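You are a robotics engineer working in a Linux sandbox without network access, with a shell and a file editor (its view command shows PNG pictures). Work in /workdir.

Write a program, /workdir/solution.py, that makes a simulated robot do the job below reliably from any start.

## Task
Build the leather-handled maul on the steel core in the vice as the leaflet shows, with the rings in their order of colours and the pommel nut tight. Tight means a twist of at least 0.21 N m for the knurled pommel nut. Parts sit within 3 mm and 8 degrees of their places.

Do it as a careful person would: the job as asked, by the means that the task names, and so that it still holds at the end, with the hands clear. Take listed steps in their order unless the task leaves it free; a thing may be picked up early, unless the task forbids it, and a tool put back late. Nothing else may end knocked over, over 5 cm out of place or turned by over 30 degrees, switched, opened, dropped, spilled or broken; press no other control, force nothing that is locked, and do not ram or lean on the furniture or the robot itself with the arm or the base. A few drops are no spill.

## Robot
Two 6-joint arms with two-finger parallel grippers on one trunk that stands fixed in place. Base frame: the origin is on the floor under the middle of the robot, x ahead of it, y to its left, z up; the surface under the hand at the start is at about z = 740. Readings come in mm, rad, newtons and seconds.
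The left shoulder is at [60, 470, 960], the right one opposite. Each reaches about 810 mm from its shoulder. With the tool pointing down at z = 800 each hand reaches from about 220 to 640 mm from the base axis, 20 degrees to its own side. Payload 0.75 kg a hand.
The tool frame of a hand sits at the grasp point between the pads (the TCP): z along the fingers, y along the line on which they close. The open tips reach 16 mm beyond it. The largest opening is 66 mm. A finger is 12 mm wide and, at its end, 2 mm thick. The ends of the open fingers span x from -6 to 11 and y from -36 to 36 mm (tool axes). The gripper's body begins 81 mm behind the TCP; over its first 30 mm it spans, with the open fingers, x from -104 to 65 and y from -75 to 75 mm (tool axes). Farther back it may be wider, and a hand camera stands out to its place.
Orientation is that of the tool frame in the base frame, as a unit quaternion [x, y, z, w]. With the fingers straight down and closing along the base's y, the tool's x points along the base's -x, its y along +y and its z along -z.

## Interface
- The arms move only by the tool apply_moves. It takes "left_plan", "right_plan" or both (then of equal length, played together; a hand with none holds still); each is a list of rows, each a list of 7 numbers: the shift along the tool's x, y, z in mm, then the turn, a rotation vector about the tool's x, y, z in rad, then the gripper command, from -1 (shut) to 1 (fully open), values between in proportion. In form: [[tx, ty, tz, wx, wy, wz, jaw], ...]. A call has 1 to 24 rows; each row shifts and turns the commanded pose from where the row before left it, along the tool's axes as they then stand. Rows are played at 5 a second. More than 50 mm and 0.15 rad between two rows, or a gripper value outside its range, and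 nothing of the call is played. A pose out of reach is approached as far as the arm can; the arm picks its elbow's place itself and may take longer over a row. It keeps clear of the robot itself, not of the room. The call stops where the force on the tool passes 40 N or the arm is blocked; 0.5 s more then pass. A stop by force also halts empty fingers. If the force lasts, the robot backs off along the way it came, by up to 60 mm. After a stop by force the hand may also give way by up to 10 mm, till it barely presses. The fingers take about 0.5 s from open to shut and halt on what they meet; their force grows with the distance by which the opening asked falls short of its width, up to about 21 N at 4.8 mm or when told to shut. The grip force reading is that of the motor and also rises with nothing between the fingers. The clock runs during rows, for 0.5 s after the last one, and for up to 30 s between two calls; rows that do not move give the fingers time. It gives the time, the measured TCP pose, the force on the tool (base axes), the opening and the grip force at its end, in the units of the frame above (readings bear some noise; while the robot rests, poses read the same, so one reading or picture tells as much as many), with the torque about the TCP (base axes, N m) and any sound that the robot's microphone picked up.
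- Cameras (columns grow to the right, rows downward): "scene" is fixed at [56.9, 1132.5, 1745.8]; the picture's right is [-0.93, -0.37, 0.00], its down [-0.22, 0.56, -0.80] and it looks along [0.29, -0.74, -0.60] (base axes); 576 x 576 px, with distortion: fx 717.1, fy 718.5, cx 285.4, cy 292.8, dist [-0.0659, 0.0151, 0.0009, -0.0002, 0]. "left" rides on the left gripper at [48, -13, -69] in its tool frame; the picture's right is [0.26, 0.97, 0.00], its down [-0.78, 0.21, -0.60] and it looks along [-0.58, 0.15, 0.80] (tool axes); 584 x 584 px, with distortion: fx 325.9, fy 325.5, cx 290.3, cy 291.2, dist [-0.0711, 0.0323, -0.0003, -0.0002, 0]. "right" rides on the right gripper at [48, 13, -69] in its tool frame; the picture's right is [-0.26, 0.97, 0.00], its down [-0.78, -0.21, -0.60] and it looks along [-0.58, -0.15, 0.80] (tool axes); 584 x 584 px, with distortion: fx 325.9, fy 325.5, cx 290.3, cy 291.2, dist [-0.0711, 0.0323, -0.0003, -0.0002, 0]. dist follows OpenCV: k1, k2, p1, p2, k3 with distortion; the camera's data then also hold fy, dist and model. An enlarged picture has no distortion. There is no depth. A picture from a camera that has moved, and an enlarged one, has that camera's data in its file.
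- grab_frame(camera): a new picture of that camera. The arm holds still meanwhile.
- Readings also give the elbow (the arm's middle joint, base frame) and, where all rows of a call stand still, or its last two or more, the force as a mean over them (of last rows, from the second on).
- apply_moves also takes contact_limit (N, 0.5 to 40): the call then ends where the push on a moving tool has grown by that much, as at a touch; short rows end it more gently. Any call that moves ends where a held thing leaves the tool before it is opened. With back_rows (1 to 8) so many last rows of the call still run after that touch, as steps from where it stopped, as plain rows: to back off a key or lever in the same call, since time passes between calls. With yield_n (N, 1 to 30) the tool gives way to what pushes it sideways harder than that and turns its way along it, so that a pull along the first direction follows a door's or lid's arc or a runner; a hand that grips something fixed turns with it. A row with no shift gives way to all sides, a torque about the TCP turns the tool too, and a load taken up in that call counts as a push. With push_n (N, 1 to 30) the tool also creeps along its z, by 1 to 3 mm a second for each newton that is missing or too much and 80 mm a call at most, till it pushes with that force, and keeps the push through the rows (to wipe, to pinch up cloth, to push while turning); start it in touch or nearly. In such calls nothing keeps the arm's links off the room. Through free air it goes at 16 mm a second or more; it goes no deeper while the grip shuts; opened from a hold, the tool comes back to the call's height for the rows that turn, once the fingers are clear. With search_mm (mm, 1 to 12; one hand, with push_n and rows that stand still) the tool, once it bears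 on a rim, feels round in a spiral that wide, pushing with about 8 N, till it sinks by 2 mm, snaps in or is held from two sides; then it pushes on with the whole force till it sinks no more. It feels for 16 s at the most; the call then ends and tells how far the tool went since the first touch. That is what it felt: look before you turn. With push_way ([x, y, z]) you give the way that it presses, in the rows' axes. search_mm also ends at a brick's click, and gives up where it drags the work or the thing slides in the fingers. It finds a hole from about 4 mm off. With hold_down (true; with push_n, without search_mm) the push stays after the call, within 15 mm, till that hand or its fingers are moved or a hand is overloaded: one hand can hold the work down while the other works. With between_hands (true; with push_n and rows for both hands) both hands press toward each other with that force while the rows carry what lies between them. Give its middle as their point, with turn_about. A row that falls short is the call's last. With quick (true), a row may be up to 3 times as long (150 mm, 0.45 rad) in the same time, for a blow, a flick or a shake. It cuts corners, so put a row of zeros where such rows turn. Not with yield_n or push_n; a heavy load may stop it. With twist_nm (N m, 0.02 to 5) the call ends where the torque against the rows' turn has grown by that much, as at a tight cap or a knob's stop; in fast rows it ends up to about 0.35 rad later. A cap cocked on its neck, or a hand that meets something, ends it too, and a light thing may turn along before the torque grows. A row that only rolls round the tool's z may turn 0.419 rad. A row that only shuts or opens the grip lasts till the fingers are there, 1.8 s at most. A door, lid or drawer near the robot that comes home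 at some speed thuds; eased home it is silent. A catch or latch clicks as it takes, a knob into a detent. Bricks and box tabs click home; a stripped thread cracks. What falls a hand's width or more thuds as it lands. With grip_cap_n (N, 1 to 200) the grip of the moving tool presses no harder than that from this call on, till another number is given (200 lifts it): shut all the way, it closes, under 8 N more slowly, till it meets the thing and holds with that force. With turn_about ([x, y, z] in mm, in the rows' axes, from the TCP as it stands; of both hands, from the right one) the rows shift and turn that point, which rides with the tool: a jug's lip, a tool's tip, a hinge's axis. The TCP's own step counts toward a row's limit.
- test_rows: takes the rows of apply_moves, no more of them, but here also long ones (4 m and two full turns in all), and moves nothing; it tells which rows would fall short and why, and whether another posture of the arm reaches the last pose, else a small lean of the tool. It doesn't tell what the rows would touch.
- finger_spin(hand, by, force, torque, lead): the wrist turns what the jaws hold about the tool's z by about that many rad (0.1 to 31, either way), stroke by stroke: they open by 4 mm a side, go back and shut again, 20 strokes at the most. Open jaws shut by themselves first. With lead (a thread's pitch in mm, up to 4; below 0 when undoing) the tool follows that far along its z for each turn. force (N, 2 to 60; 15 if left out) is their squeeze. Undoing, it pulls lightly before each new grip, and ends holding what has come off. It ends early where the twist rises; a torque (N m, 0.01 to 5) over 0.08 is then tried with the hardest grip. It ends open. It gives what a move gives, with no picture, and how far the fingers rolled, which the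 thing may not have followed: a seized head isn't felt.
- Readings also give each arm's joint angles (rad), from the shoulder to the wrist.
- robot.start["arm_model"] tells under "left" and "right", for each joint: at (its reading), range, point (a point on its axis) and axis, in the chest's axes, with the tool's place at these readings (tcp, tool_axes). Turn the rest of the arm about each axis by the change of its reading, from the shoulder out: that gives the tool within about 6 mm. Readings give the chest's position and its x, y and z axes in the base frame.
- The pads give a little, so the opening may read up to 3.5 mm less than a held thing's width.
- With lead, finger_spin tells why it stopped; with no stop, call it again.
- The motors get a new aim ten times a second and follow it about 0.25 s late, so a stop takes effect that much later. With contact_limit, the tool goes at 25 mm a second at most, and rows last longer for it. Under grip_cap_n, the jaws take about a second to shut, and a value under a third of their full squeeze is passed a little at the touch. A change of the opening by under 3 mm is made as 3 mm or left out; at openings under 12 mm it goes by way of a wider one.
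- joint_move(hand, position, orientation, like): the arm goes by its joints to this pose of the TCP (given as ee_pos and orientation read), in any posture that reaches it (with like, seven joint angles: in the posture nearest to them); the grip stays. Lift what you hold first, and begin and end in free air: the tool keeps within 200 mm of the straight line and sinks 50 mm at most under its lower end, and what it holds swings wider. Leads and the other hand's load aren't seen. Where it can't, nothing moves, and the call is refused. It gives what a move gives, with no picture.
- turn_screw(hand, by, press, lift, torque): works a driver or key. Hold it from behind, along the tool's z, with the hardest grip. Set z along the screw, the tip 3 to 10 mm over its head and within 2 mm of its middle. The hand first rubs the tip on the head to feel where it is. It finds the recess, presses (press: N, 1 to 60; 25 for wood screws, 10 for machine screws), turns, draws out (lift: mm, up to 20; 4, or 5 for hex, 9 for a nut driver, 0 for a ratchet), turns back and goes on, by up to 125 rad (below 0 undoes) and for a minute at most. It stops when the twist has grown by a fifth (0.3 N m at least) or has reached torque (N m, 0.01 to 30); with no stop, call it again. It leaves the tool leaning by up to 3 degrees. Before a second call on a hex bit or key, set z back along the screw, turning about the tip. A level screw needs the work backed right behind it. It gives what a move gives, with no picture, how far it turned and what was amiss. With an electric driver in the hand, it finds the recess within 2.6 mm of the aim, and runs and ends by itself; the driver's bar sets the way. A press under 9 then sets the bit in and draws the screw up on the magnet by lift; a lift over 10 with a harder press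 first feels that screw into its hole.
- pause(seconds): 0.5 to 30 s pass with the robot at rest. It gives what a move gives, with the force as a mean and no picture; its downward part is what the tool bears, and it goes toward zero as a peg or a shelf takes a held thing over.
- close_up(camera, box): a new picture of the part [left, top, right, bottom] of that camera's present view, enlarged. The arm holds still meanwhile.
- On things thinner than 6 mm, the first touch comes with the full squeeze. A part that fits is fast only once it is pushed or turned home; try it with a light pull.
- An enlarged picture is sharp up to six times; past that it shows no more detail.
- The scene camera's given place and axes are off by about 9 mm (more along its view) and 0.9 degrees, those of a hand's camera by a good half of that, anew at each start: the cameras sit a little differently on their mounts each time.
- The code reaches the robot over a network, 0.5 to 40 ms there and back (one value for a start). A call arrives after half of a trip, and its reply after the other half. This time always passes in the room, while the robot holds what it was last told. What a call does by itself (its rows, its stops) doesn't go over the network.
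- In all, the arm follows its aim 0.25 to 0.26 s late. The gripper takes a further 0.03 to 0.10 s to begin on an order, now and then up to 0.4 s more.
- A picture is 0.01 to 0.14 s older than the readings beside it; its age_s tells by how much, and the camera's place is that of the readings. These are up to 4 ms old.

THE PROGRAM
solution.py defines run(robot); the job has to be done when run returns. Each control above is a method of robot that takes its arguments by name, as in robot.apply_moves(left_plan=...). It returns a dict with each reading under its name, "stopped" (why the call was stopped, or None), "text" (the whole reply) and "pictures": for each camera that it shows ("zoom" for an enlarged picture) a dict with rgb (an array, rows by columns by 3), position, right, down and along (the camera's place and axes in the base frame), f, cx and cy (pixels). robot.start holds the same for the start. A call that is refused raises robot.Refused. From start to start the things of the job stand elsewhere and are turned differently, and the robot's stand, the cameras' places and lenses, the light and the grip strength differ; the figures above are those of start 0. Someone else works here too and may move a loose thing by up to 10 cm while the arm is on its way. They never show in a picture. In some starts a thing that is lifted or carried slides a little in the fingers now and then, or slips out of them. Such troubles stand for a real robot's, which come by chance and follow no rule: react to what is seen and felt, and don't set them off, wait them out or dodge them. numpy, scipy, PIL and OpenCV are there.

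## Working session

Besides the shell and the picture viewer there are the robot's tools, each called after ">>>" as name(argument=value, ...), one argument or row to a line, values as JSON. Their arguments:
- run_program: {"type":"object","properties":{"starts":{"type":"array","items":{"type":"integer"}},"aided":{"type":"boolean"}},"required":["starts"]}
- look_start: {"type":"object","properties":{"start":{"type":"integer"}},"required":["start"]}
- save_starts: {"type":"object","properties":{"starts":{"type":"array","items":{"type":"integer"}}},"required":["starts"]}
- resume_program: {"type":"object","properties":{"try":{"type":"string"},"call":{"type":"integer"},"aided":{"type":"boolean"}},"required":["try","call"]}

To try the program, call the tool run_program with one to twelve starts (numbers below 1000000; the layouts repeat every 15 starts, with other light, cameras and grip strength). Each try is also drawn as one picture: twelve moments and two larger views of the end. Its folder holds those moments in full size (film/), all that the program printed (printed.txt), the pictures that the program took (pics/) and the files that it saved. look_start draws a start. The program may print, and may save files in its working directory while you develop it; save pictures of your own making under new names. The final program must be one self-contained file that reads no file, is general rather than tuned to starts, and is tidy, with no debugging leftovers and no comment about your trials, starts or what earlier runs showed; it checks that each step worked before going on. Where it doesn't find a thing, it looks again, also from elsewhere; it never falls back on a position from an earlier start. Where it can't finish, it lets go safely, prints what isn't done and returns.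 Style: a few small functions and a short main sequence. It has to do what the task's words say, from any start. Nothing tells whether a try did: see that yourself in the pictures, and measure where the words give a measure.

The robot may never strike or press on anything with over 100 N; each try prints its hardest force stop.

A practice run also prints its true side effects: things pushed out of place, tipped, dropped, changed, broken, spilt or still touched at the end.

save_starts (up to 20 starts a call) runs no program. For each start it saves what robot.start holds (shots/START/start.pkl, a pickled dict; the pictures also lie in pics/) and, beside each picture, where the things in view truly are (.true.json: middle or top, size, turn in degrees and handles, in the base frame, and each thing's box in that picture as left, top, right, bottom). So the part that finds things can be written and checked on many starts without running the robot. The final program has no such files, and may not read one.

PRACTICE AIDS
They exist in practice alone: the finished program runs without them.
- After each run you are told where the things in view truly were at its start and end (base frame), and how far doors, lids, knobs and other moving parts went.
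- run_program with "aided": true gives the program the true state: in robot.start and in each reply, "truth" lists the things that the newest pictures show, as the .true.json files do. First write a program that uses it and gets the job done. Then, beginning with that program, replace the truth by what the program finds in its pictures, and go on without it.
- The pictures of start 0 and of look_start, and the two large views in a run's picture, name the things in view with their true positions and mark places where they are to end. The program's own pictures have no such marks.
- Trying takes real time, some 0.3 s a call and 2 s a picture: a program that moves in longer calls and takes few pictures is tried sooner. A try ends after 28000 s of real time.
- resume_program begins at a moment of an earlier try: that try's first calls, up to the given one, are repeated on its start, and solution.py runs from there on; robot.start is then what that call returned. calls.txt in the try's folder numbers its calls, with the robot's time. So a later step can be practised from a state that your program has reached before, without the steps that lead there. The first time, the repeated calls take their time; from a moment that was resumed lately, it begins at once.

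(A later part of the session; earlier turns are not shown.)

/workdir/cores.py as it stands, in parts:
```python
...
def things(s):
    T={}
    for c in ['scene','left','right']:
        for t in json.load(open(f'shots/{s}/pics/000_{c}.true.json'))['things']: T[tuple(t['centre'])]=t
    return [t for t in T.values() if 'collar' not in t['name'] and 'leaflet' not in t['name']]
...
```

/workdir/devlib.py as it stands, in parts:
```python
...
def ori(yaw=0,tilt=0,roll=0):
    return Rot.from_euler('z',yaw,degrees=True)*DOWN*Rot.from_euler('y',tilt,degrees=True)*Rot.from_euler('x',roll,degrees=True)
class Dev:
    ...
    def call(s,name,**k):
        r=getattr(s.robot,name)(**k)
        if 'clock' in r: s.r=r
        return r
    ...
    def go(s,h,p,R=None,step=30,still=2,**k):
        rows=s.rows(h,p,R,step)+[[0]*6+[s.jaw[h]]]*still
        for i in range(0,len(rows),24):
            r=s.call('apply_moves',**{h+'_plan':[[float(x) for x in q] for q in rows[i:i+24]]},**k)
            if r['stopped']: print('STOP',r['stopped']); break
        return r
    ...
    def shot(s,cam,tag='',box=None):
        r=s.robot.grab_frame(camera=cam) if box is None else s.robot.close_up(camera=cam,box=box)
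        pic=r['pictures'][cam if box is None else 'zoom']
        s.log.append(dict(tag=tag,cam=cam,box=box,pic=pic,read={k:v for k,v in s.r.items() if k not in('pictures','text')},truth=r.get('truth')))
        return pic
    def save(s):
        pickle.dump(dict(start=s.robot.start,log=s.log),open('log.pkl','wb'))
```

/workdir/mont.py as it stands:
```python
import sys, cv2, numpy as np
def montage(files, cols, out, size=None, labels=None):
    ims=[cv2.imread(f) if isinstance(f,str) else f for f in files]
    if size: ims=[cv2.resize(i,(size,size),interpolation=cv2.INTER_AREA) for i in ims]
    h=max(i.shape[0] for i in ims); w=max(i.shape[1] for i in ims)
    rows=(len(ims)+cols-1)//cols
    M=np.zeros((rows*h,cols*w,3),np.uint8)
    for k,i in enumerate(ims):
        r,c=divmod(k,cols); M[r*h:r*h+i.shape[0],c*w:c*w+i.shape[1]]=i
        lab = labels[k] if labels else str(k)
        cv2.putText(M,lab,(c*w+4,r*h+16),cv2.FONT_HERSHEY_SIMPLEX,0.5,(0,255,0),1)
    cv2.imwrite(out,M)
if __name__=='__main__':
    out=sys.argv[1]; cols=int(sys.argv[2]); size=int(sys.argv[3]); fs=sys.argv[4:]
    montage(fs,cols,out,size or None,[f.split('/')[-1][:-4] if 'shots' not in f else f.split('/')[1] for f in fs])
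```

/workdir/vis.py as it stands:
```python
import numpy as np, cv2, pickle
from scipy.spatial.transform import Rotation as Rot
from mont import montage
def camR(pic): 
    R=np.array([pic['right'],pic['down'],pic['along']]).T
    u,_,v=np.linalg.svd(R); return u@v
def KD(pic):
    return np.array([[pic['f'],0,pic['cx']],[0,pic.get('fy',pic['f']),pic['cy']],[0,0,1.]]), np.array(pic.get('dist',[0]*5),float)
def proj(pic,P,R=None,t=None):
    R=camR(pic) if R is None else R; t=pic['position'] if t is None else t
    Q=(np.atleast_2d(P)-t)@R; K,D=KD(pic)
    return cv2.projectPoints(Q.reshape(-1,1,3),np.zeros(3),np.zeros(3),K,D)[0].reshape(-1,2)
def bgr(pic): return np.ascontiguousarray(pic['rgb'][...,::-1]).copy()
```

View /workdir/v/a.png

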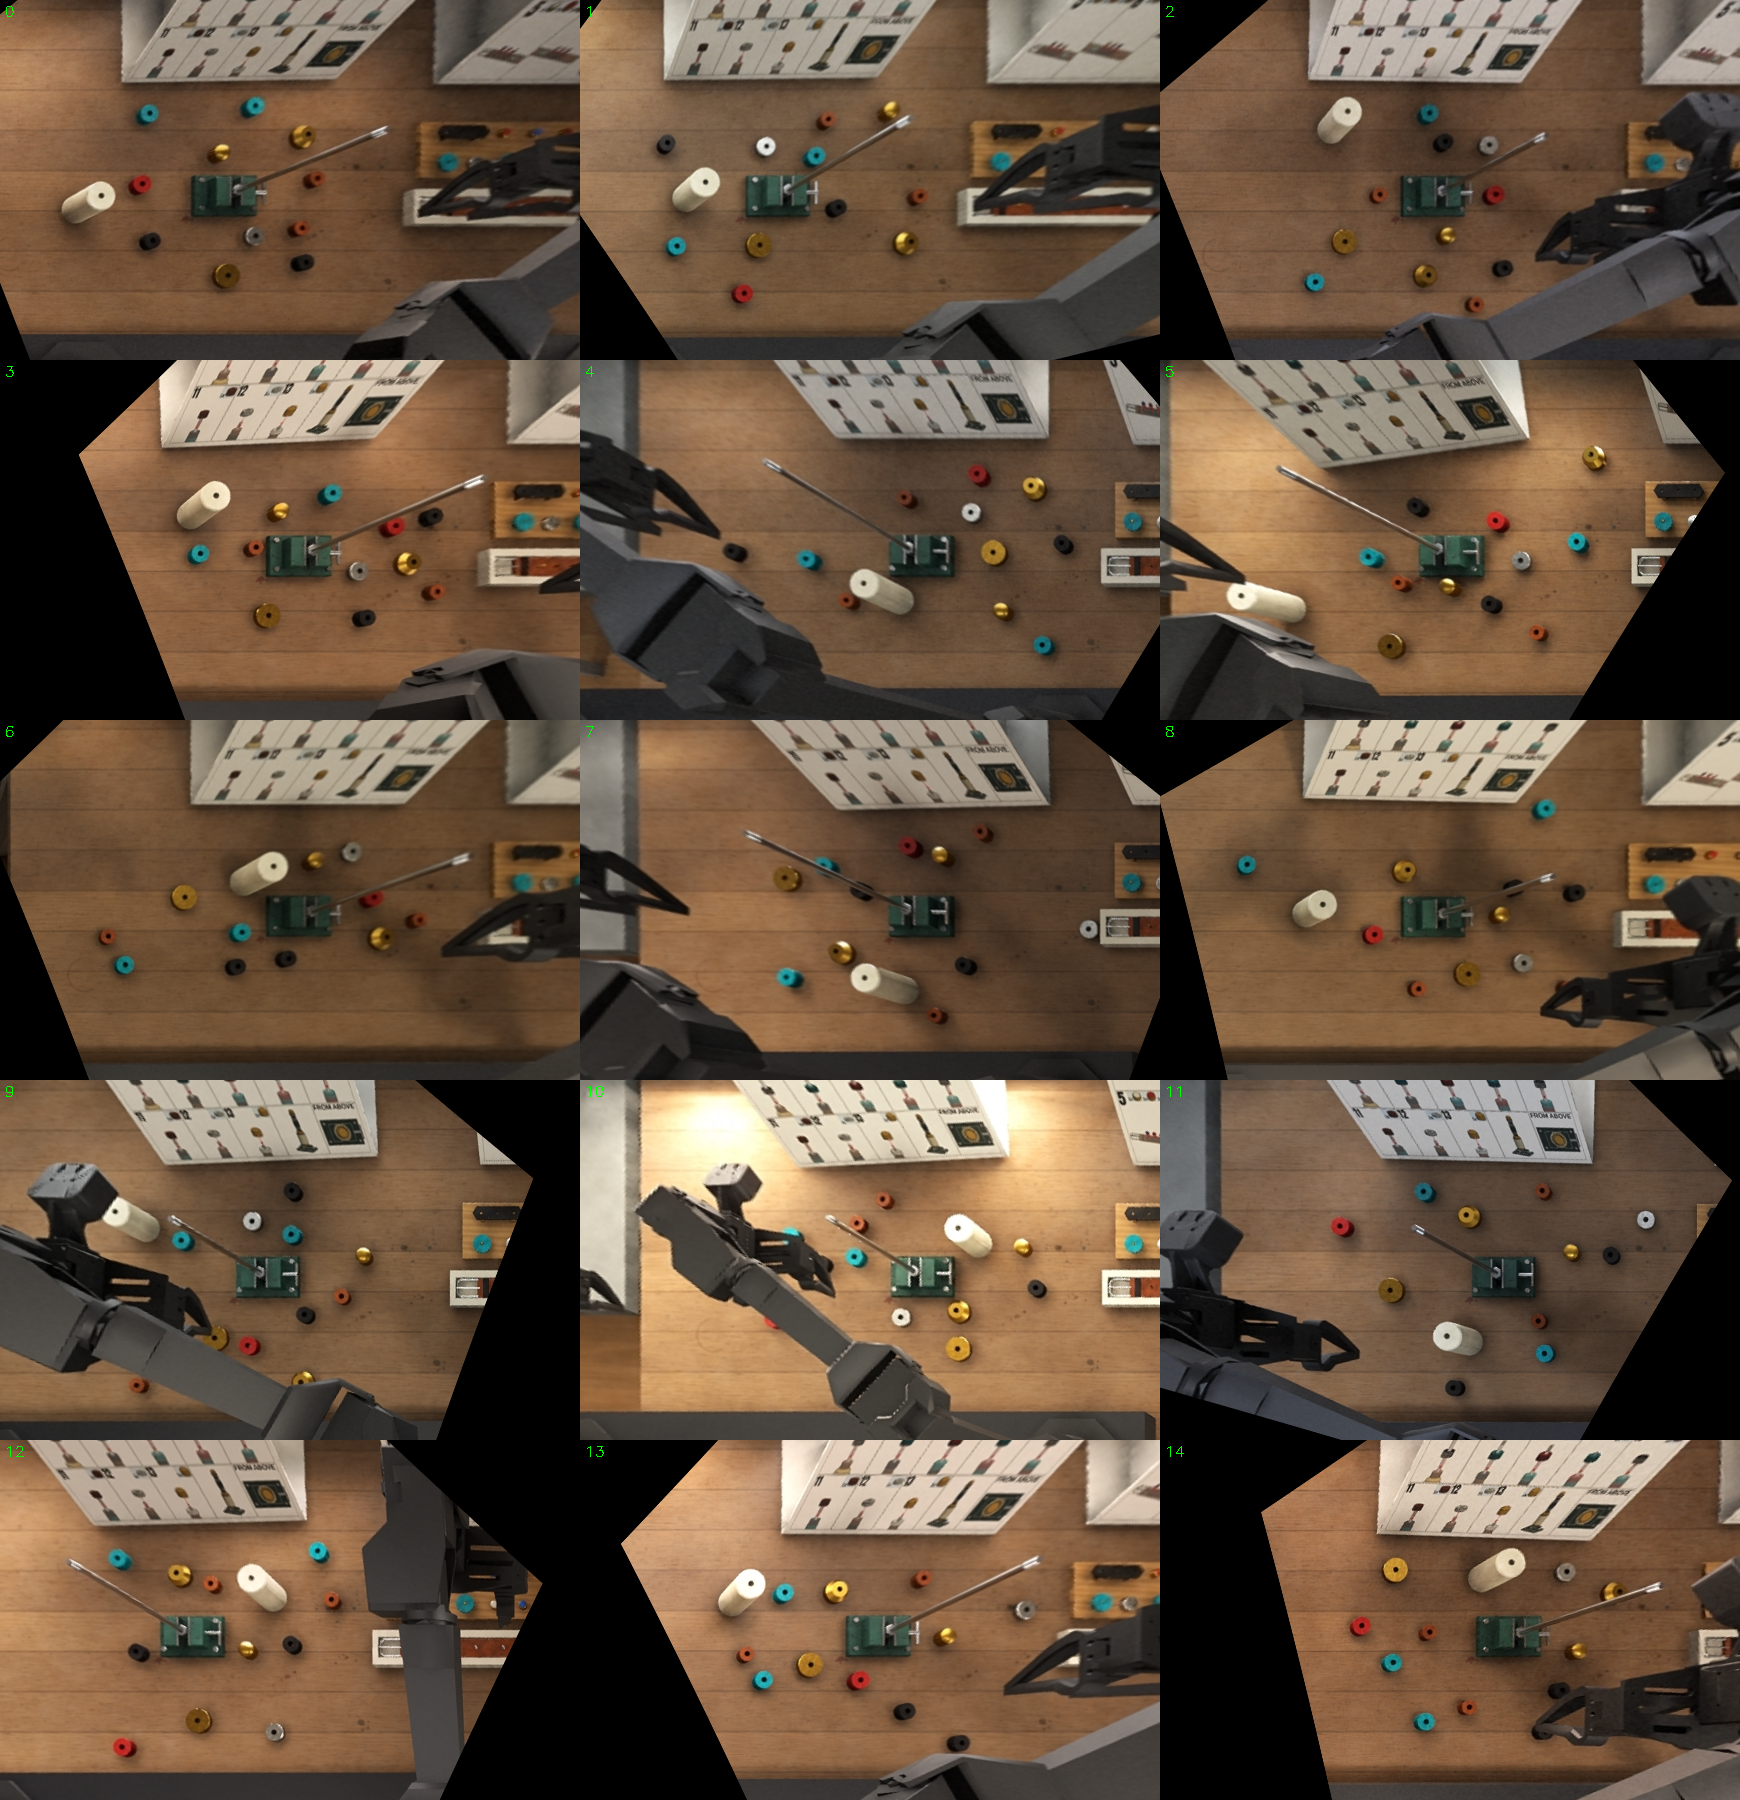

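```bash
cd /workdir; cat > holes.py <<'EOF'
from vis import *
import sys
from scipy.optimize import least_squares
from scipy.ndimage import map_coordinates as mc, gaussian_filter as gf
from cores import things
def rays(pic,u):
    K,D=KD(pic); n=cv2.undistortPoints(np.array(u,float).reshape(-1,1,2),K,D).reshape(-1,2); return np.c_[n,np.ones(len(n))]
def holes(pic,P):
    g=np.log(pic['rgb'].max(2)+10.)
    R0=camR(pic); t=pic['position']; Q=(P-t)@R0; ok=(Q[:,2]>50)&(np.abs(Q[:,:2]/Q[:,2:]).max(1)<1.05); P=P[ok]; Q=Q[ok]; idx=np.where(ok)[0]
    if len(P)<4: return None
    resp={}
    def R_(s):
        s=round(s*2)/2
        if s not in resp:
            a=gf(g,s*.45); ring=np.min([np.roll(a,(int(round(1.9*s*np.sin(k))),int(round(1.9*s*np.cos(k)))),(0,1)) for k in np.arange(12)*np.pi/6],0); resp[s]=np.clip(ring-a,0,None)
        return resp[s]
    rad=np.clip(5.4*pic['f']/Q[:,2],2,14)
    A=np.array(np.meshgrid(np.arange(-9,9.1,.4),np.arange(-9,9.1,.4),np.arange(-8,8.1,1))).reshape(3,-1).T
    Rs=Rot.from_rotvec(A,degrees=True).as_matrix(); sc=np.zeros(len(A)); K,D=KD(pic)
    def px(q):
        x=q[...,:2]/q[...,2:]; r2=(x**2).sum(-1,keepdims=True); return x*(1+D[0]*r2+D[1]*r2*r2)*[K[0,0],K[1,1]]+K[:2,2]
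    for q,r in zip(Q,rad):
        u=px(Rs@q); m=cv2.dilate(np.minimum(R_(r),.5),np.ones((7,7))); sc+=mc(m,u.T[::-1],order=0)
    Rb=Rs[sc.argmax()]; out=[]
    for i,q,r in zip(idx,Q,rad):
        u=px(Rb@q); x,y=int(u[0]),int(u[1]); w=7
        if not(20<x<564 and 20<y<564): continue
        m=R_(r)[y-w:y+w+1,x-w:x+w+1]
        if m.max()<.2: continue
        j=np.unravel_index(m.argmax(),m.shape); y+=j[0]-w; x+=j[1]-w; w=int(r*1.6)+1
        if min(x,y)<w or max(x,y)>583-w: continue
        p=pic['rgb'].max(2)[y-w:y+w+1,x-w:x+w+1].astype(float); yy,xx=np.mgrid[-w:w+1,-w:w+1]; rr=np.hypot(xx,yy)
        hi=np.median(p[(rr>r*1.3)&(rr<r*1.7)]); lo=p[rr<r].min(); W=np.clip((hi*.8+lo*.2-p)/(hi-lo)/.3,0,1)*(rr<r*1.55)
        out.append((i,x+(W*xx).sum()/W.sum(),y+(W*yy).sum()/W.sum()))
    return np.array(out)
if __name__=='__main__':
  for run,s in ((a,int(a.split('start')[1])) for a in sys.argv[1:]):
    L=pickle.load(open(run+'/log.pkl','rb'))['log']; T=[t for t in things(s%15) if 'nut' not in t['name']]
    P=np.array([[*t['centre'][:2],t['foot_top_z'][1]] for t in T]); res=[]
    for e in L:
        if e['cam']=='scene' or e['box']: continue
        pic=e['pic']; h=holes(pic,P)
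        if h is None or len(h)<4: continue
        K,D=KD(pic); R0=camR(pic)
        def f(x): return (proj(pic,P[h[:,0].astype(int)],R0@Rot.from_rotvec(x[:3]).as_matrix(),pic['position']+x[3:])-h[:,1:]).ravel()
        o=least_squares(f,np.zeros(6),loss='soft_l1',x_scale=[.01]*3+[3]*3); r=np.linalg.norm(f(o.x).reshape(-1,2),axis=1)
        if np.median(r)>.8: continue
        res.append(dict(cam=e['cam'],read=e['read'],pic={k:v for k,v in pic.items() if k!='rgb'},h=h[r<1.5],x=o.x))
        if len(res)%8==0: print(e['cam'],len(h),np.degrees(o.x[:3]).round(1),o.x[3:].round(1),np.median(r).round(2))
    print(run,len(res)); pickle.dump((P,res),open(run+'/holes.pkl','wb'))
EOF
time python holes.py runs/004_start0 runs/004_start5 runs/004_start11
```

```text
left 7 [ 2.2 -3.1 -0.7] [1.9 4.  8.5] 0.19
left 8 [-0.1  2.3  3.6] [9.5 0.7 5.4] 0.2
left 5 [ 2.7 -2.3  0.1] [3.1 7.5 7.5] 0.12
left 5 [3.  1.4 2.1] [5.7 0.8 7.4] 0.28
right 10 [-1.8  0.2  0.6] [-6.   2.4  3.1] 0.17
right 9 [-2.3  1.1  1.2] [-6.2  0.8  7.7] 0.14
right 4 [0.8 1.7 1.7] [-6.6  7.  11.6] 0.12
right 5 [-1.   1.5  1.6] [-6.1  6.5  6.5] 0.28
runs/004_start0 71
left 11 [0.1 5.3 2.2] [ 1.3 -7.8 -4. ] 0.22
left 7 [-5.1 -0.4 -0.1] [-0.4 -4.8 -8.4] 0.2
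left 6 [-5.   0.6  1.3] [ -2.8  -3.5 -12.1] 0.4
left 6 [-3.8  3.3  1.4] [ -1.8  -5.5 -10.9] 0.19
right 7 [-2.1  2.2 -4.7] [-7.   4.6  3.9] 0.13
right 7 [-0.3  0.8 -5.4] [-5.7 -2.5  5.1] 0.22
right 9 [ 1.1  0.4 -4.8] [-1.1 -3.7  8.6] 0.22
right 7 [-1.   0.9 -5.4] [-5.3 -0.2  6.3] 0.4
right 5 [-1.4  1.6 -5.4] [-5.8  0.3  6. ] 0.27
runs/004_start5 73
left 9 [ 1.4 -2.2 -3.7] [ 3.5  3.5 -2.9] 0.24
left 9 [ 0.2 -1.9 -3.3] [5.2 3.4 1.8] 0.22
right 8 [-2.9 -1.6  2.5] [ 5.5  1.5 -5.3] 0.23
right 11 [ 0.9 -2.5  0.6] [ 3.4  3.  -2.5] 0.29
right 8 [ 1.8 -2.8  1.6] [ 1.3  7.3 -1.5] 0.15
right 8 [-1.3 -3.3  1. ] [ 5.3  4.1 -5.7] 0.26
right 4 [-2.3 -2.1  0.3] [ 7.4 -0.6 -3.2] 0.25
runs/004_start11 56
real	0m45.624s
user	0m42.890s
sys	0m2.883s
```

```bash
cd /workdir; cat > kfit.py <<'EOF'
from vis import *
import sys
from scipy.optimize import least_squares
np.set_printoptions(suppress=True,precision=2,linewidth=170)
J=[0,1,3,4,5,6]
def fk(m,q,ch=np.array([0,0,960.])):
    R=np.eye(3); t=ch.copy(); ax=[];pt=[]
    for k,j in enumerate(J):
        a=np.array(m['axis'][j]); a/=np.linalg.norm(a); p=np.array(m['point'][j]); ax.append(R@a); pt.append(R@p+t)
        Rj=Rot.from_rotvec(a*(q[k]-m['at'][j])).as_matrix(); t=t+R@(p-Rj@p); R=R@Rj
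    return R@np.array(m['tcp'])+t, R@np.array(m['tool_axes']).T, np.array(ax),np.array(pt)
def grav(tcp,ax,pt):
    ms=[(0.8,(pt[1]+pt[2])/2,1),(0.32,(pt[2]+pt[3])/2,2),(0.41,(pt[3]+pt[4])/2,3),(0.12,(pt[4]+pt[5])/2,4),(0.7,pt[5],5)]
    return np.array([sum(np.cross((c-pt[j])/1000,[0,0,-9.81*m])@ax[j] for m,c,k in ms if k>=j) for j in range(6)])
if __name__=='__main__':
 for run in sys.argv[1:]:
  S=pickle.load(open(run+'/log.pkl','rb'))['start']; P,res=pickle.load(open(run+'/holes.pkl','rb'))
  for h in('left','right'):
    E=[e for e in res if e['cam']==h]; m=S['arm_model'][h]; dd=[]
    for e in E:
        e['q']=np.array(e['read'][h+'_joint angles'])[J]; p,R,e['ax'],e['pt']=fk(m,e['q']); e['g']=grav(p,e['ax'],e['pt'])
        dd.append(np.r_[p-e['read'][h+'_ee_pos'],(Rot.from_matrix(R)*Rot.from_quat(e['read'][h+'_orientation']).inv()).as_rotvec(degrees=True)])
    print(run,h,len(E),'fk-read',np.mean(dd,0),np.std(dd,0))
    def pose(e,x):
        d=x[:6]+x[12:18]*e['g']+x[18:24]*e['q']; R=camR(e['pic']); t=e['pic']['position']+R@x[9:12]*100; R=R@Rot.from_rotvec(x[6:9]).as_matrix()
        for j in range(5,-1,-1):
            Rj=Rot.from_rotvec(e['ax'][j]*d[j]).as_matrix(); R=Rj@R; t=e['pt'][j]+Rj@(t-e['pt'][j])
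        Rb=Rot.from_rotvec(x[24:27]).as_matrix()
        return Rb@R,Rb@(t-e['pt'][1])+e['pt'][1]+x[27:30]*100
    for name,free in (('off+mount',list(range(12))),('+grav',list(range(18))),('+grav+gain',list(range(24))),('+grav+base',list(range(18))+list(range(24,30)))):
        def f(y):
            x=np.zeros(30); x[free]=y
            return np.concatenate([(proj(e['pic'],P[e['h'][:,0].astype(int)],*pose(e,x))-e['h'][:,1:]).ravel() for e in E]+[y*10])
        o=least_squares(f,np.zeros(len(free)),loss='soft_l1',max_nfev=15); r=f(o.x)[:-len(free)]; x=np.zeros(30); x[free]=o.x
        print('  ',name,'rms %.2f med %.2f'%(r.std(),np.median(abs(r))),'off',np.degrees(x[:6]),'mount',np.degrees(x[6:9]),x[9:12]*100,'c',np.degrees(x[12:18]), x[18:24]*100 if 'gain' in name else '', np.r_[np.degrees(x[24:27]),x[27:]*100] if 'base' in name else '')
EOF
time python kfit.py runs/004_start0 runs/004_start5 runs/004_start11
```

```text
runs/004_start0 left 36 fk-read [-0.06 -0.01  0.12 -0.01 -0.01 -0.02] [0.22 0.27 0.3  0.06 0.08 0.05]
   off+mount rms 1.88 med 1.01 off [-0.83  1.   -1.26  0.6   3.64 -9.68] mount [ 0.21  3.96 -6.54] [-5.73  7.48 -3.22] c [0. 0. 0. 0. 0. 0.]  
   +grav rms 1.70 med 0.80 off [-0.88  2.58 -1.5   0.59  3.63 -4.43] mount [-0.07  0.75 -2.3 ] [ -1.52   8.42 -10.07] c [ 0.   -0.08 -0.07 -1.47 -0.5   0.  ]  
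   +grav+gain rms 1.52 med 0.61 off [-0.05  2.71 -0.82  0.52  4.35 -0.24] mount [-0.15 -1.43  1.02] [  0.17   7.53 -10.31] c [ 0.   -0.06 -0.16 -2.66 -1.1  -0.  ] [-1.61 -0.91 -0.6  -2.54 -0.82 -0.25] 
   +grav+base rms 1.27 med 0.22 off [-0.15  1.72 -0.66  0.92  3.84  1.4 ] mount [-0.15 -1.86  2.29] [-2.8   2.55 -5.05] c [ 0.   -0.03 -0.07  0.15  0.16  0.  ]  [-0.37 -0.58  0.15  9.58  1.85  1.65]
runs/004_start0 right 35 fk-read [ 0.06 -0.03  0.04  0.02 -0.   -0.  ] [0.3  0.18 0.35 0.06 0.07 0.06]
   off+mount rms 4.94 med 0.68 off [ 0.03 -0.5   1.1   1.11 -3.13  3.68] mount [-0.16  1.5  -2.81] [ -0.39  -0.12 -11.85] c [0. 0. 0. 0. 0. 0.]  
   +grav rms 4.98 med 0.63 off [ 0.06 -1.39  0.9   1.11 -3.    4.  ] mount [-0.16  1.57 -3.06] [ 0.22 -1.   -9.7 ] c [-0.    0.08  0.08  0.78 -0.55  0.  ]  
   +grav+gain rms 4.96 med 0.60 off [-0.48 -1.35  1.07  1.19 -1.6   2.17] mount [ 0.    0.45 -1.67] [ 2.66 -0.11 -8.98] c [ 0.    0.06  0.03 -0.17 -1.24  0.  ] [ 0.83  0.1  -0.35 -0.94 -1.12 -0.23] 
   +grav+base rms 4.99 med 0.52 off [-0.08 -1.02  0.48  1.01 -3.04  3.95] mount [ 0.05  1.77 -3.09] [-1.06  1.49 -9.96] c [ 0.    0.06  0.11  0.51 -0.53 -0.  ]  [ 0.03 -0.22 -0.08 -4.58 -0.01 -2.48]
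runs/004_start5 left 32 fk-read [-0.02  0.03  0.05  0.01  0.   -0.01] [0.3  0.24 0.36 0.06 0.04 0.06]
   off+mount rms 1.71 med 0.28 off [ 1.9   0.45 -0.22 -4.96 -1.26  0.55] mount [ 0.15  0.52 -1.1 ] [ 0.6  -0.64  4.29] c [0. 0. 0. 0. 0. 0.]  
   +grav rms 1.71 med 0.27 off [ 1.92  0.23 -0.06 -4.97 -1.3   0.82] mount [ 0.19  0.4  -0.88] [ 0.59 -0.37  4.61] c [-0.    0.02 -0.02  0.1  -0.01  0.  ]  
   +grav+gain rms 1.70 med 0.26 off [ 1.92 -0.09  0.08 -4.97 -1.33  1.25] mount [ 0.23  0.16 -0.52] [ 0.79 -0.56  5.19] c [-0.    0.06 -0.04  0.41  0.07 -0.  ] [ 0.01 -0.23  0.01  0.29  0.01  0.04] 
   +grav+base rms 1.66 med 0.21 off [ 0.87  0.47 -0.26 -5.05 -1.35  1.14] mount [ 0.3   0.01 -0.56] [2.14 0.22 5.38] c [ 0.    0.01 -0.    0.07  0.01 -0.  ]  [ 0.05 -0.26 -0.87 -3.53 -1.13  0.08]
runs/004_start5 right 41 fk-read [0.02 0.05 0.06 0.01 0.   0.01] [0.23 0.24 0.33 0.06 0.06 0.05]
   off+mount rms 1.61 med 0.22 off [ 0.76  0.23 -0.45 -2.25  0.38 -1.54] mount [ 0.21  1.38 -2.24] [ 0.96 -2.45 -8.32] c [0. 0. 0. 0. 0. 0.]  
   +grav rms 1.61 med 0.21 off [ 0.74  0.71 -0.56 -2.25  0.4  -1.48] mount [ 0.14  1.44 -2.28] [ 0.66 -2.19 -9.75] c [ 0.   -0.03 -0.02 -0.26 -0.12  0.  ]  
   +grav+gain rms 1.59 med 0.19 off [ 0.88  0.55 -0.66 -2.27  0.63 -1.55] mount [ 0.14  1.39 -2.19] [ 0.7  -2.46 -9.46] c [ 0.    0.01 -0.05 -0.11 -0.11 -0.  ] [-0.25 -0.32  0.05 -0.   -0.11  0.01] 
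   +grav+base rms 1.57 med 0.18 off [ 0.34 -0.11 -0.04 -2.29  0.45 -1.75] mount [ 0.14  1.37 -2.05] [ 0.18 -3.17 -8.38] c [ 0.    0.01 -0.06  0.01  0.12  0.  ]  [-0.24  0.12  0.34  0.52  2.8   1.15]
runs/004_start11 left 22 fk-read [-0.09 -0.01 -0.01  0.01  0.01 -0.01] [0.3  0.21 0.33 0.09 0.06 0.08]
   off+mount rms 0.43 med 0.23 off [-1.81 -0.43  0.2   4.47  0.42  0.76] mount [ 0.03  1.01 -0.83] [-1.51  0.11  5.97] c [0. 0. 0. 0. 0. 0.]  
   +grav rms 0.38 med 0.22 off [-1.79 -0.33 -0.35  4.48  0.54  1.04] mount [ 0.    0.87 -0.65] [-1.33  0.33  5.59] c [ 0.    0.    0.11  0.15 -0.33  0.  ]  
   +grav+gain rms 0.37 med 0.21 off [-1.8  -0.68 -0.57  4.48  0.38  0.92] mount [-0.01  0.94 -0.77] [-1.29  0.32  5.48] c [-0.    0.08  0.09  0.53 -0.2   0.  ] [ 0.02 -0.35  0.25  0.49  0.24 -0.03] 
   +grav+base rms 0.29 med 0.17 off [-0.77 -0.75 -0.14  4.55  0.51  1.33] mount [-0.08  0.93 -0.48] [-2.58 -0.59  5.54] c [ 0.    0.02  0.11  0.19 -0.3   0.  ]  [-0.05  0.26  0.77  3.8   2.01  0.03]
runs/004_start11 right 34 fk-read [ 0.05 -0.07  0.01  0.02  0.01 -0.01] [0.2  0.24 0.3  0.07 0.07 0.07]
   off+mount rms 1.01 med 0.45 off [ 0.71  0.63 -0.4  -2.74  0.11  1.35] mount [-0.59 -0.41  1.55] [-0.49  1.74  2.46] c [0. 0. 0. 0. 0. 0.]  
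   +grav rms 0.79 med 0.34 off [ 0.75  0.91 -0.35 -2.76  0.12  0.54] mount [-0.37 -0.75  2.24] [-1.23  4.04  2.34] c [-0.   -0.03 -0.03 -0.53 -0.21  0.  ]  
   +grav+gain rms 0.68 med 0.27 off [ 1.21  1.22 -0.02 -2.8   0.38 -0.8 ] mount [-0.36 -1.64  3.38] [0.11 3.73 2.64] c [ 0.   -0.1  -0.05 -0.55 -0.29  0.  ] [-0.89  0.25 -0.29 -0.43 -0.33 -0.03] 
   +grav+base rms 0.62 med 0.20 off [ 0.41  0.3   0.41 -2.72  0.21 -0.6 ] mount [-0.34 -1.54  3.25] [-0.01  2.07  5.18] c [-0.    0.02 -0.08  0.22  0.22 -0.  ]  [ 0.1  -0.48  0.41  2.01  2.71  0.48]
real	0m19.019s
user	0m29.602s
sys	0m0.138s
```

```bash
cd /workdir; cat > kin0.py <<'EOF'
L1,L2,L3=305.9,300.0,200.0
SH={'left':np.array([60,470,960.]),'right':np.array([60,-470,960.])}
def Rz(a): return Rot.from_rotvec([0,0,a]).as_matrix()
def Ry(a): return Rot.from_rotvec([0,a,0]).as_matrix()
def fk(h,q):
    R=Rz(q[0])@Ry(q[1]); e=SH[h]+R[:,2]*L1; R=R@Ry(q[2]); w=e+R[:,2]*L2; R=R@Rz(q[3])@Ry(q[4])@Rz(q[5]); return w+R[:,2]*L3,R
def ik(h,p,R):
    w=p-R[:,2]*L3-SH[h]; r=np.hypot(w[0],w[1]); d2=r*r+w[2]**2
    q2=np.arccos(np.clip((d2-L1*L1-L2*L2)/(2*L1*L2),-1,1)); q0=np.arctan2(w[1],w[0]); q1=np.arctan2(r,w[2])-np.arctan2(L2*np.sin(q2),L1+L2*np.cos(q2))
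    M=(Rz(q0)@Ry(q1+q2)).T@R
    return np.array([q0,q1,q2,np.arctan2(M[1,2],M[0,2]),np.arccos(M[2,2]),np.arctan2(M[2,1],-M[2,0])])
EOF
cat > exp3.py <<'EOF'
def run(robot):
    d=Dev(robot); rng=np.random.default_rng(1); h='left'
    d.go('right',[250,-450,1120],ori(0))
    rec=[]
    def reset(p,R):
        r=d.call('joint_move',hand=h,position=list(map(float,p)),orientation=list(map(float,R.as_quat()))); return ik(h,np.array(p,float),R.as_matrix())
    def step(c0,c1,n=2,still=2):
        rows=[];p,R=fk(h,c0)
        for k in range(1,n+1):
            p1,R1=fk(h,c0+(c1-c0)*k/n); rows.append([*map(float,R.T@(p1-p)),*map(float,Rot.from_matrix(R.T@R1).as_rotvec()),1]); p,R=p1,R1
        r=d.call('apply_moves',left_plan=rows+[[0]*6+[1]]*still); pp,RR=d.pose(h)
        return ik(h,pp,RR.as_matrix())
    for p,R in (([480,480,1000],ori(0,-35)),([600,480,830],ori(0,-35)),([380,480,830],ori(0,-15))):
        c=reset(p,R); c0=c.copy(); print('joints',d.r['left_joint angles'],c.round(3))
        for k in range(40):
            c1=c0+rng.uniform(-1,1,6)*(0.05 if k<20 else 0.015); q=step(c,c1); c=c1; rec.append((c.copy(),q,d.r['left_ft_force'],'rand'))
        for k in range(6):
            d.call('pause',seconds=2); pp,RR=d.pose(h); rec.append((c.copy(),ik(h,pp,RR.as_matrix()),d.r['left_ft_force'],'pause'))
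        for rep in range(4):
            sg=rng.choice([-1,1],6); rows=[];p,R=fk(h,c)
            for a in (.03,.03,-.022,-.022,.016,.016,-.011,-.011,.008,.008,-.005,-.005,.003,.003,0,0,0):
                p1,R1=fk(h,c0+a*sg); rows.append([*map(float,R.T@(p1-p)),*map(float,Rot.from_matrix(R.T@R1).as_rotvec()),1]); p,R=p1,R1
            c=c0.copy(); d.call('apply_moves',left_plan=rows); pp,RR=d.pose(h); rec.append((c.copy(),ik(h,pp,RR.as_matrix()),d.r['left_ft_force'],'dither'))
    pickle.dump(rec,open('rec.pkl','wb'))
    for y in (170,):
        reset([330,y-60,1130],ori(-90,0)); d.go('right',[330,-170,1130],ori(90,-53+0))
    d.shot('right','side'); d.shot('scene')
    print(d.r['text'])
    d.save()
EOF
cat devlib.py kin0.py exp3.py > solution.py
```

```text
(no output)
```

>>> run_program(
  starts=[0,15],
  aided=true,
)

```text
start 0: the program crashed; ended at 159 s after 100 calls; force stops 0; side effects: none; picture: runs/006_start0/film.png
truly, at the start (base frame, mm): wide brass washer middle [306.0, 114.0, 744.0], turned -59.0 degrees; maul head middle [439.0, 413.0, 775.0], turned -57.0 degrees; tapered brass ferrule middle [582.0, -34.0, 748.0], turned -111.0 degrees; leather handle ring middle [398.0, -26.0, 747.0], turned 73.0 degrees; leather handle ring middle [331.0, -34.0, 747.0], turned 64.0 degrees; leather handle ring middle [639.0, 68.0, 747.0], turned -12.0 degrees; leather handle ring middle [486.0, 289.0, 747.0], turned -86.0 degrees; leather handle ring middle [625.0, 275.0, 747.0], turned -153.0 degrees; leather handle ring middle [374.0, 268.0, 747.0], turned 91.0 degrees; leather handle ring middle [496.0, -56.0, 747.0], turned -60.0 degrees; steel butt ring middle [384.0, 61.0, 745.0], turned 169.0 degrees; knurled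 pommel nut middle [547.0, 134.0, 751.0], turned -38.0 degrees
truly, at the end (base frame, mm): wide brass washer middle [306.0, 114.0, 744.0], turned -59.0 degrees; maul head middle [439.0, 413.0, 775.0], turned -57.0 degrees; tapered brass ferrule middle [582.0, -34.0, 748.0], turned -111.0 degrees; leather handle ring middle [398.0, -26.0, 747.0], turned 73.0 degrees; leather handle ring middle [331.0, -34.0, 747.0], turned 64.0 degrees; leather handle ring middle [639.0, 68.0, 747.0], turned -12.0 degrees; leather handle ring middle [486.0, 289.0, 747.0], turned -86.0 degrees; leather handle ring middle [625.0, 275.0, 747.0], turned -153.0 degrees; leather handle ring middle [374.0, 268.0, 747.0], turned 91.0 degrees; leather handle ring middle [496.0, -56.0, 747.0], turned -60.0 degrees; steel butt ring middle [384.0, 61.0, 745.0], turned 169.0 degrees; knurled pommel nut middle [547.0, 134.0, 751.0], turned -38.0 degrees; maul leaflet middle [791.0, 111.0, 873.0], turned -89.0 degrees; dog collar middle [440.0, -512.0, 755.0], turned -90.0 degrees
joints [-0.028, -0.096, 0.0, 2.035, 0.033, 0.623, -0.051] [ 0.033  0.075  1.84  -0.032  0.616  0.053]
joints [-0.031, 0.522, 0.0, 1.792, 0.063, 0.248, -0.082] [ 0.024  0.712  1.579 -0.057  0.241  0.074]
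Traceback (most recent call last):
  File "solution.py", line 66, in run
    c=c0.copy(); d.call('apply_moves',left_plan=rows); pp,RR=d.pose(h); rec.append((c.copy(),ik(h,pp,RR.as_matrix()),d.r['left_ft_force'],'dither'))
                 ~~~~~~^^^^^^^^^^^^^^^^^^^^^^^^^^^^^^
  File "solution.py", line 10, in call
    r=getattr(s.robot,name)(**k)
Refused: row 3 steps farther than a row can; nothing moved

start 15: the program crashed; ended at 157 s after 100 calls; force stops 0; side effects: none; picture: runs/006_start15/film.png
truly, at the start (base frame, mm): wide brass washer middle [306.0, 114.0, 744.0], turned -59.0 degrees; maul head middle [439.0, 413.0, 775.0], turned -57.0 degrees; tapered brass ferrule middle [582.0, -34.0, 748.0], turned -111.0 degrees; leather handle ring middle [398.0, -26.0, 747.0], turned 73.0 degrees; leather handle ring middle [331.0, -34.0, 747.0], turned 64.0 degrees; leather handle ring middle [639.0, 68.0, 747.0], turned -12.0 degrees; leather handle ring middle [486.0, 289.0, 747.0], turned -86.0 degrees; leather handle ring middle [625.0, 275.0, 747.0], turned -153.0 degrees; leather handle ring middle [374.0, 268.0, 747.0], turned 91.0 degrees; leather handle ring middle [496.0, -56.0, 747.0], turned -60.0 degrees; steel butt ring middle [384.0, 61.0, 745.0], turned 169.0 degrees; knurled pommel nut middle [547.0, 134.0, 751.0], turned -38.0 degrees; dog collar middle [440.0, -512.0, 755.0], turned -90.0 degrees
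truly, at the end (base frame, mm): wide brass washer middle [306.0, 114.0, 744.0], turned -59.0 degrees; maul head middle [439.0, 413.0, 775.0], turned -57.0 degrees; tapered brass ferrule middle [582.0, -34.0, 748.0], turned -111.0 degrees; leather handle ring middle [398.0, -26.0, 747.0], turned 73.0 degrees; leather handle ring middle [331.0, -34.0, 747.0], turned 64.0 degrees; leather handle ring middle [639.0, 68.0, 747.0], turned -12.0 degrees; leather handle ring middle [486.0, 289.0, 747.0], turned -86.0 degrees; leather handle ring middle [625.0, 275.0, 747.0], turned -153.0 degrees; leather handle ring middle [374.0, 268.0, 747.0], turned 91.0 degrees; leather handle ring middle [496.0, -56.0, 747.0], turned -60.0 degrees; steel butt ring middle [384.0, 61.0, 745.0], turned 169.0 degrees; knurled pommel nut middle [547.0, 134.0, 751.0], turned -38.0 degrees; maul leaflet middle [791.0, 111.0, 873.0], turned -89.0 degrees; dog collar middle [440.0, -512.0, 755.0], turned -90.0 degrees
joints [-0.026, -0.098, 0.0, 2.037, 0.028, 0.621, -0.044] [ 0.033  0.075  1.84  -0.032  0.616  0.053]
joints [-0.03, 0.522, 0.0, 1.794, 0.059, 0.244, -0.073] [ 0.024  0.712  1.579 -0.057  0.241  0.074]
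Traceback (most recent call last):
  File "solution.py", line 66, in run
    c=c0.copy(); d.call('apply_moves',left_plan=rows); pp,RR=d.pose(h); rec.append((c.copy(),ik(h,pp,RR.as_matrix()),d.r['left_ft_force'],'dither'))
                 ~~~~~~^^^^^^^^^^^^^^^^^^^^^^^^^^^^^^
  File "solution.py", line 10, in call
    r=getattr(s.robot,name)(**k)
Refused: row 3 steps farther than a row can; nothing moved
```

```bash
cd /workdir; python - <<'EOF'
from vis import *
import glob
np.set_printoptions(suppress=True,precision=1,linewidth=170)
try:
    import matplotlib; print('mpl')
except Exception as e: print(e)
for run in sorted(glob.glob('runs/006*')):
    rec=pickle.load(open(run+'/rec.pkl','rb'))
    for b in range(3):
        r=rec[b*50:b*50+50]; c=np.array([x[0] for x in r]); q=np.array([x[1] for x in r]); e=(c-q)*1000; dq=np.diff(q,axis=0)*1000
        print(run,b)
        print(' e+',np.array([e[1:40][dq[:39,j]>4,j].mean() for j in range(6)]),'sd',np.array([e[1:40][dq[:39,j]>4,j].std() for j in range(6)]))
        print(' e-',np.array([e[1:40][dq[:39,j]<-4,j].mean() for j in range(6)]),'sd',np.array([e[1:40][dq[:39,j]<-4,j].std() for j in range(6)]))
        print(' pause',e[39],e[40],e[45]); print(' dither',*e[46:50])
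L=pickle.load(open(run+'/log.pkl','rb'))['log']; montage([bgr(e['pic']) for e in L],2,'v/a.png')
EOF
```

```text
No module named 'matplotlib'Traceback (most recent call last):
  File "<stdin>", line 8, in <module>
FileNotFoundError: [Errno 2] No such file or directory: 'runs/006_start0/rec.pkl'
```

View /workdir/v/a.png

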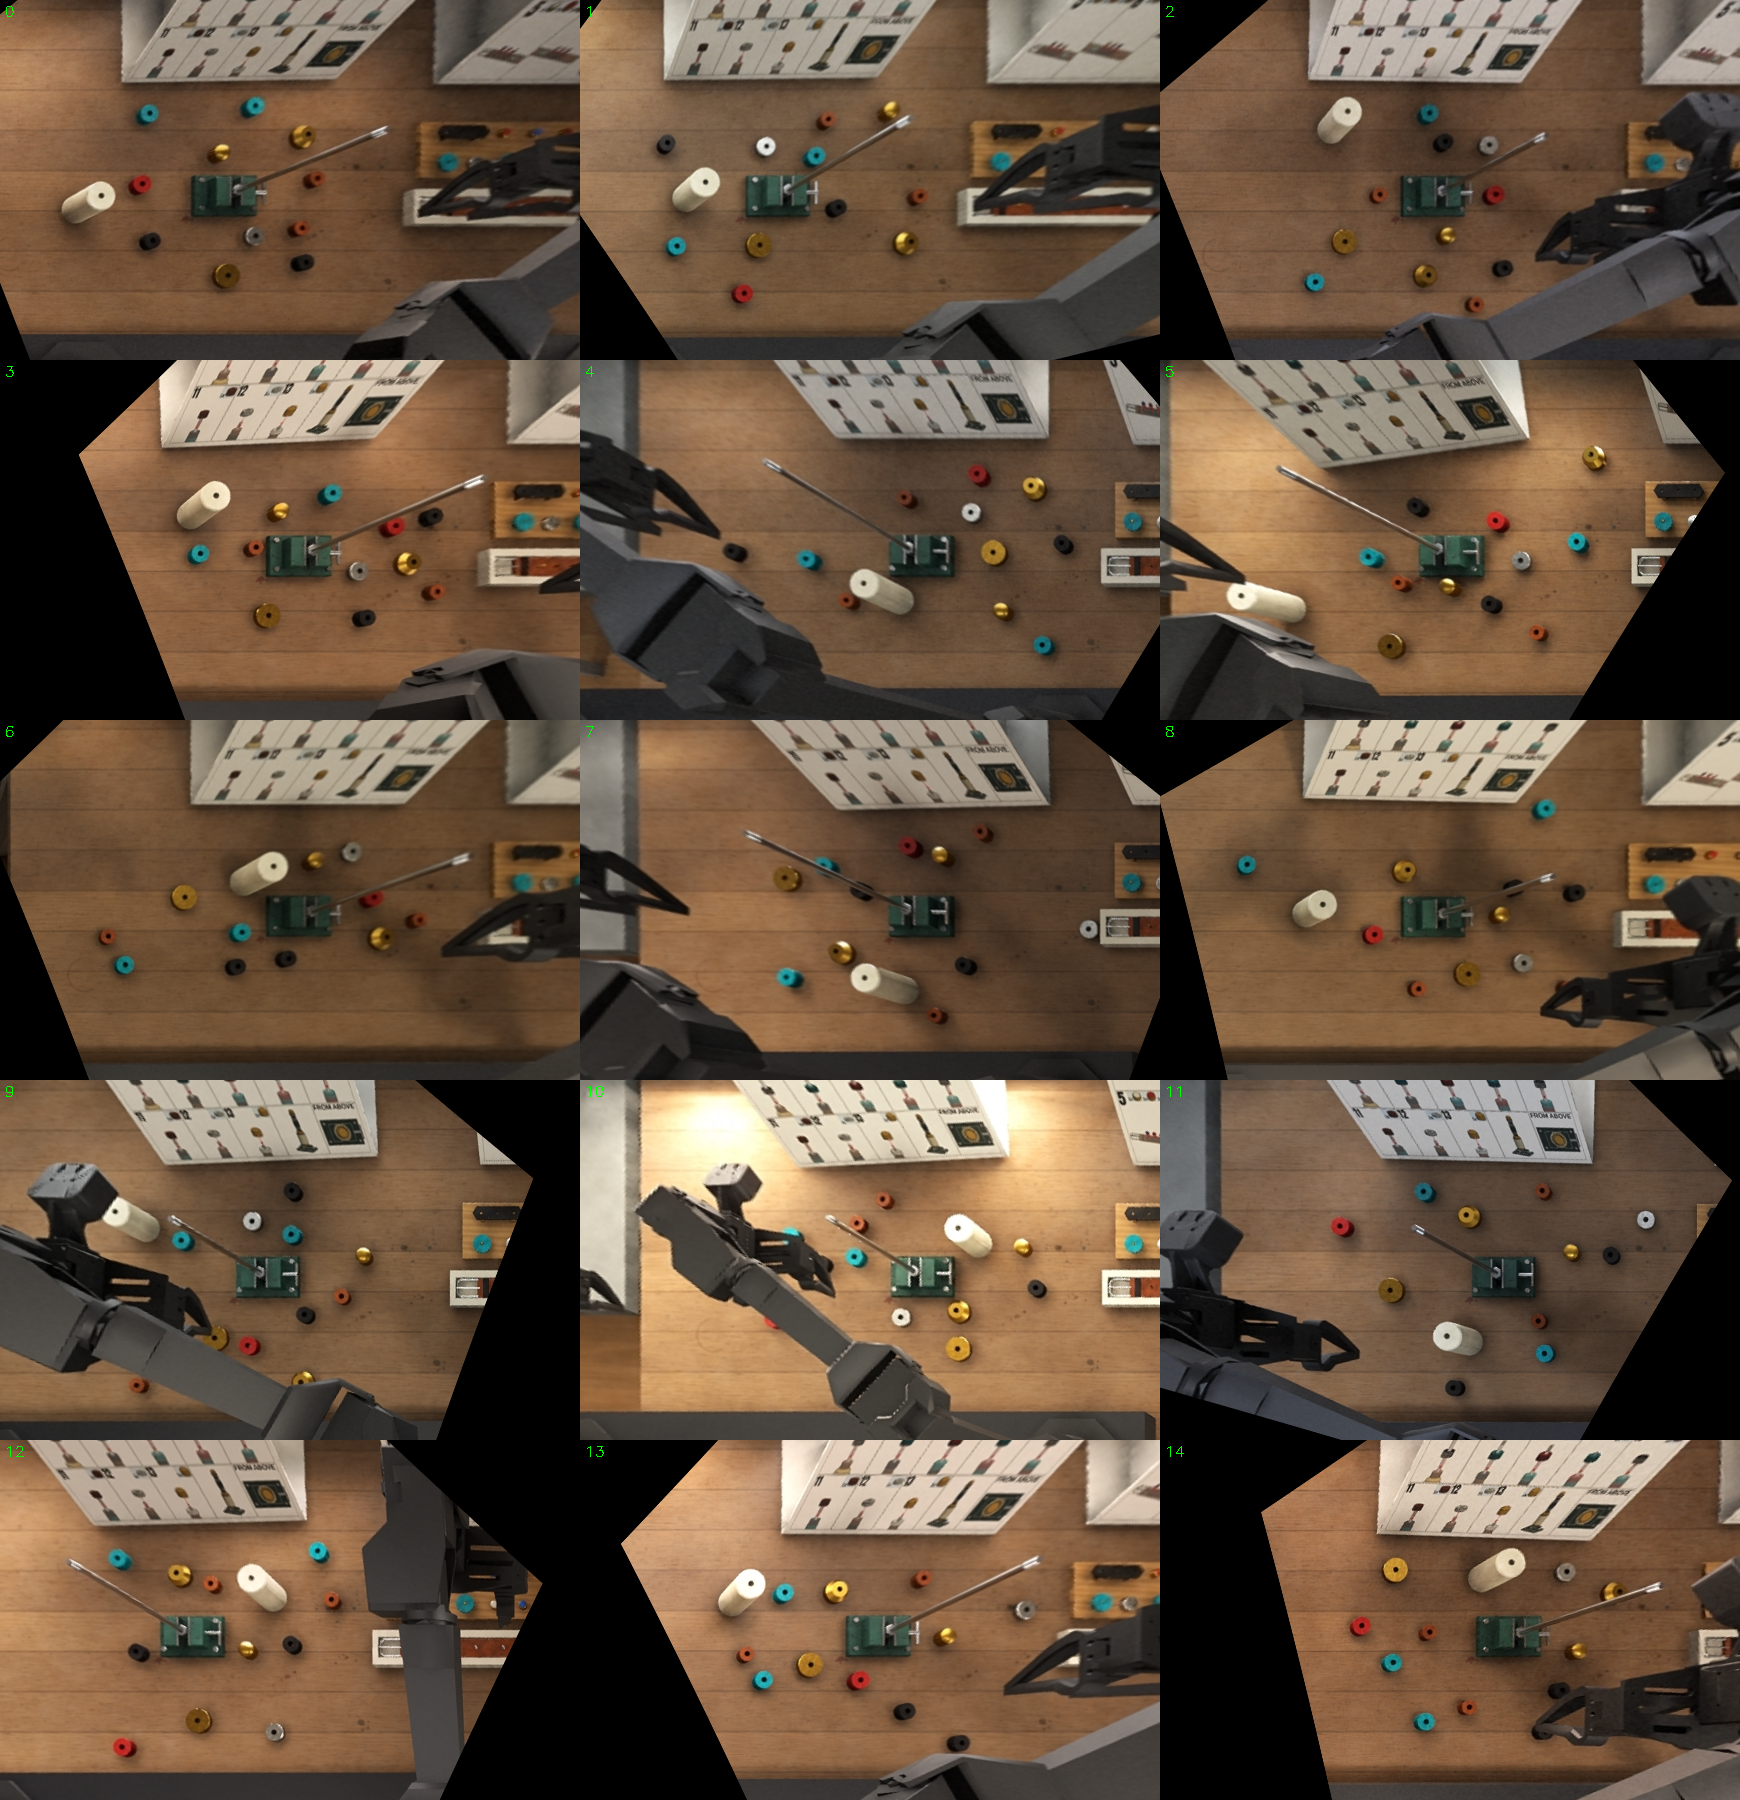

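```bash
cd /workdir; sed -i 's/(.03,.03,-.022,-.022,.016,.016,-.011,-.011,.008,.008,-.005,-.005,.003,.003,0,0,0)/(.02,.02,-.016,-.016,.012,.012,-.009,-.009,.007,.007,-.005,-.005,.003,.003,0,0,0)/' exp3.py
python - <<'EOF'
s=open('/workdir/exp3.py').read()
a=s.index("    for y in (170,)"); b=s.index("    d.save()")
s=s[:a]+"""    reset([330,100,1080],ori(0,0)); d.call('joint_move',hand='right',position=[330,-200,1180],orientation=list(map(float,ori(75,-53).as_quat())))
    d.shot('right','side'); d.go('left',[330,100,1080],ori(-90,0)); d.shot('right','front')
"""+s[b:]
open('/workdir/exp3.py','w').write(s)
EOF
cat devlib.py kin0.py exp3.py > solution.py
```

```text
(no output)
```

>>> run_program(
  starts=[15],
  aided=true,
)

```text
start 15: the program ran to its end; ended at 265 s after 159 calls; force stops 0; side effects: none; picture: runs/007_start15/film.png
truly, at the start (base frame, mm): wide brass washer middle [306.0, 114.0, 744.0], turned -59.0 degrees; maul head middle [439.0, 413.0, 775.0], turned -57.0 degrees; tapered brass ferrule middle [582.0, -34.0, 748.0], turned -111.0 degrees; leather handle ring middle [398.0, -26.0, 747.0], turned 73.0 degrees; leather handle ring middle [331.0, -34.0, 747.0], turned 64.0 degrees; leather handle ring middle [639.0, 68.0, 747.0], turned -12.0 degrees; leather handle ring middle [486.0, 289.0, 747.0], turned -86.0 degrees; leather handle ring middle [625.0, 275.0, 747.0], turned -153.0 degrees; leather handle ring middle [374.0, 268.0, 747.0], turned 91.0 degrees; leather handle ring middle [496.0, -56.0, 747.0], turned -60.0 degrees; steel butt ring middle [384.0, 61.0, 745.0], turned 169.0 degrees; knurled pommel nut middle [547.0, 134.0, 751.0], turned -38.0 degrees; dog collar middle [440.0, -512.0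, 755.0], turned -90.0 degrees
truly, at the end (base frame, mm): wide brass washer middle [306.0, 114.0, 744.0], turned -59.0 degrees; maul head middle [439.0, 413.0, 775.0], turned -57.0 degrees; tapered brass ferrule middle [582.0, -34.0, 748.0], turned -111.0 degrees; leather handle ring middle [398.0, -26.0, 747.0], turned 73.0 degrees; leather handle ring middle [331.0, -34.0, 747.0], turned 64.0 degrees; leather handle ring middle [639.0, 68.0, 747.0], turned -12.0 degrees; leather handle ring middle [486.0, 289.0, 747.0], turned -86.0 degrees; leather handle ring middle [625.0, 275.0, 747.0], turned -153.0 degrees; leather handle ring middle [374.0, 268.0, 747.0], turned 91.0 degrees; leather handle ring middle [496.0, -56.0, 747.0], turned -60.0 degrees; steel butt ring middle [384.0, 61.0, 745.0], turned 169.0 degrees; knurled pommel nut middle [547.0, 134.0, 751.0], turned -38.0 degrees
joints [-0.026, -0.098, 0.0, 2.037, 0.028, 0.621, -0.044] [ 0.033  0.075  1.84  -0.032  0.616  0.053]
joints [-0.028, 0.524, 0.0, 1.792, 0.035, 0.244, -0.054] [ 0.024  0.712  1.579 -0.057  0.241  0.074]
joints [-0.035, 0.087, 0.0, 2.389, 0.035, 0.422, -0.072] [ 0.037  0.26   2.197 -0.023  0.423  0.057]
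```

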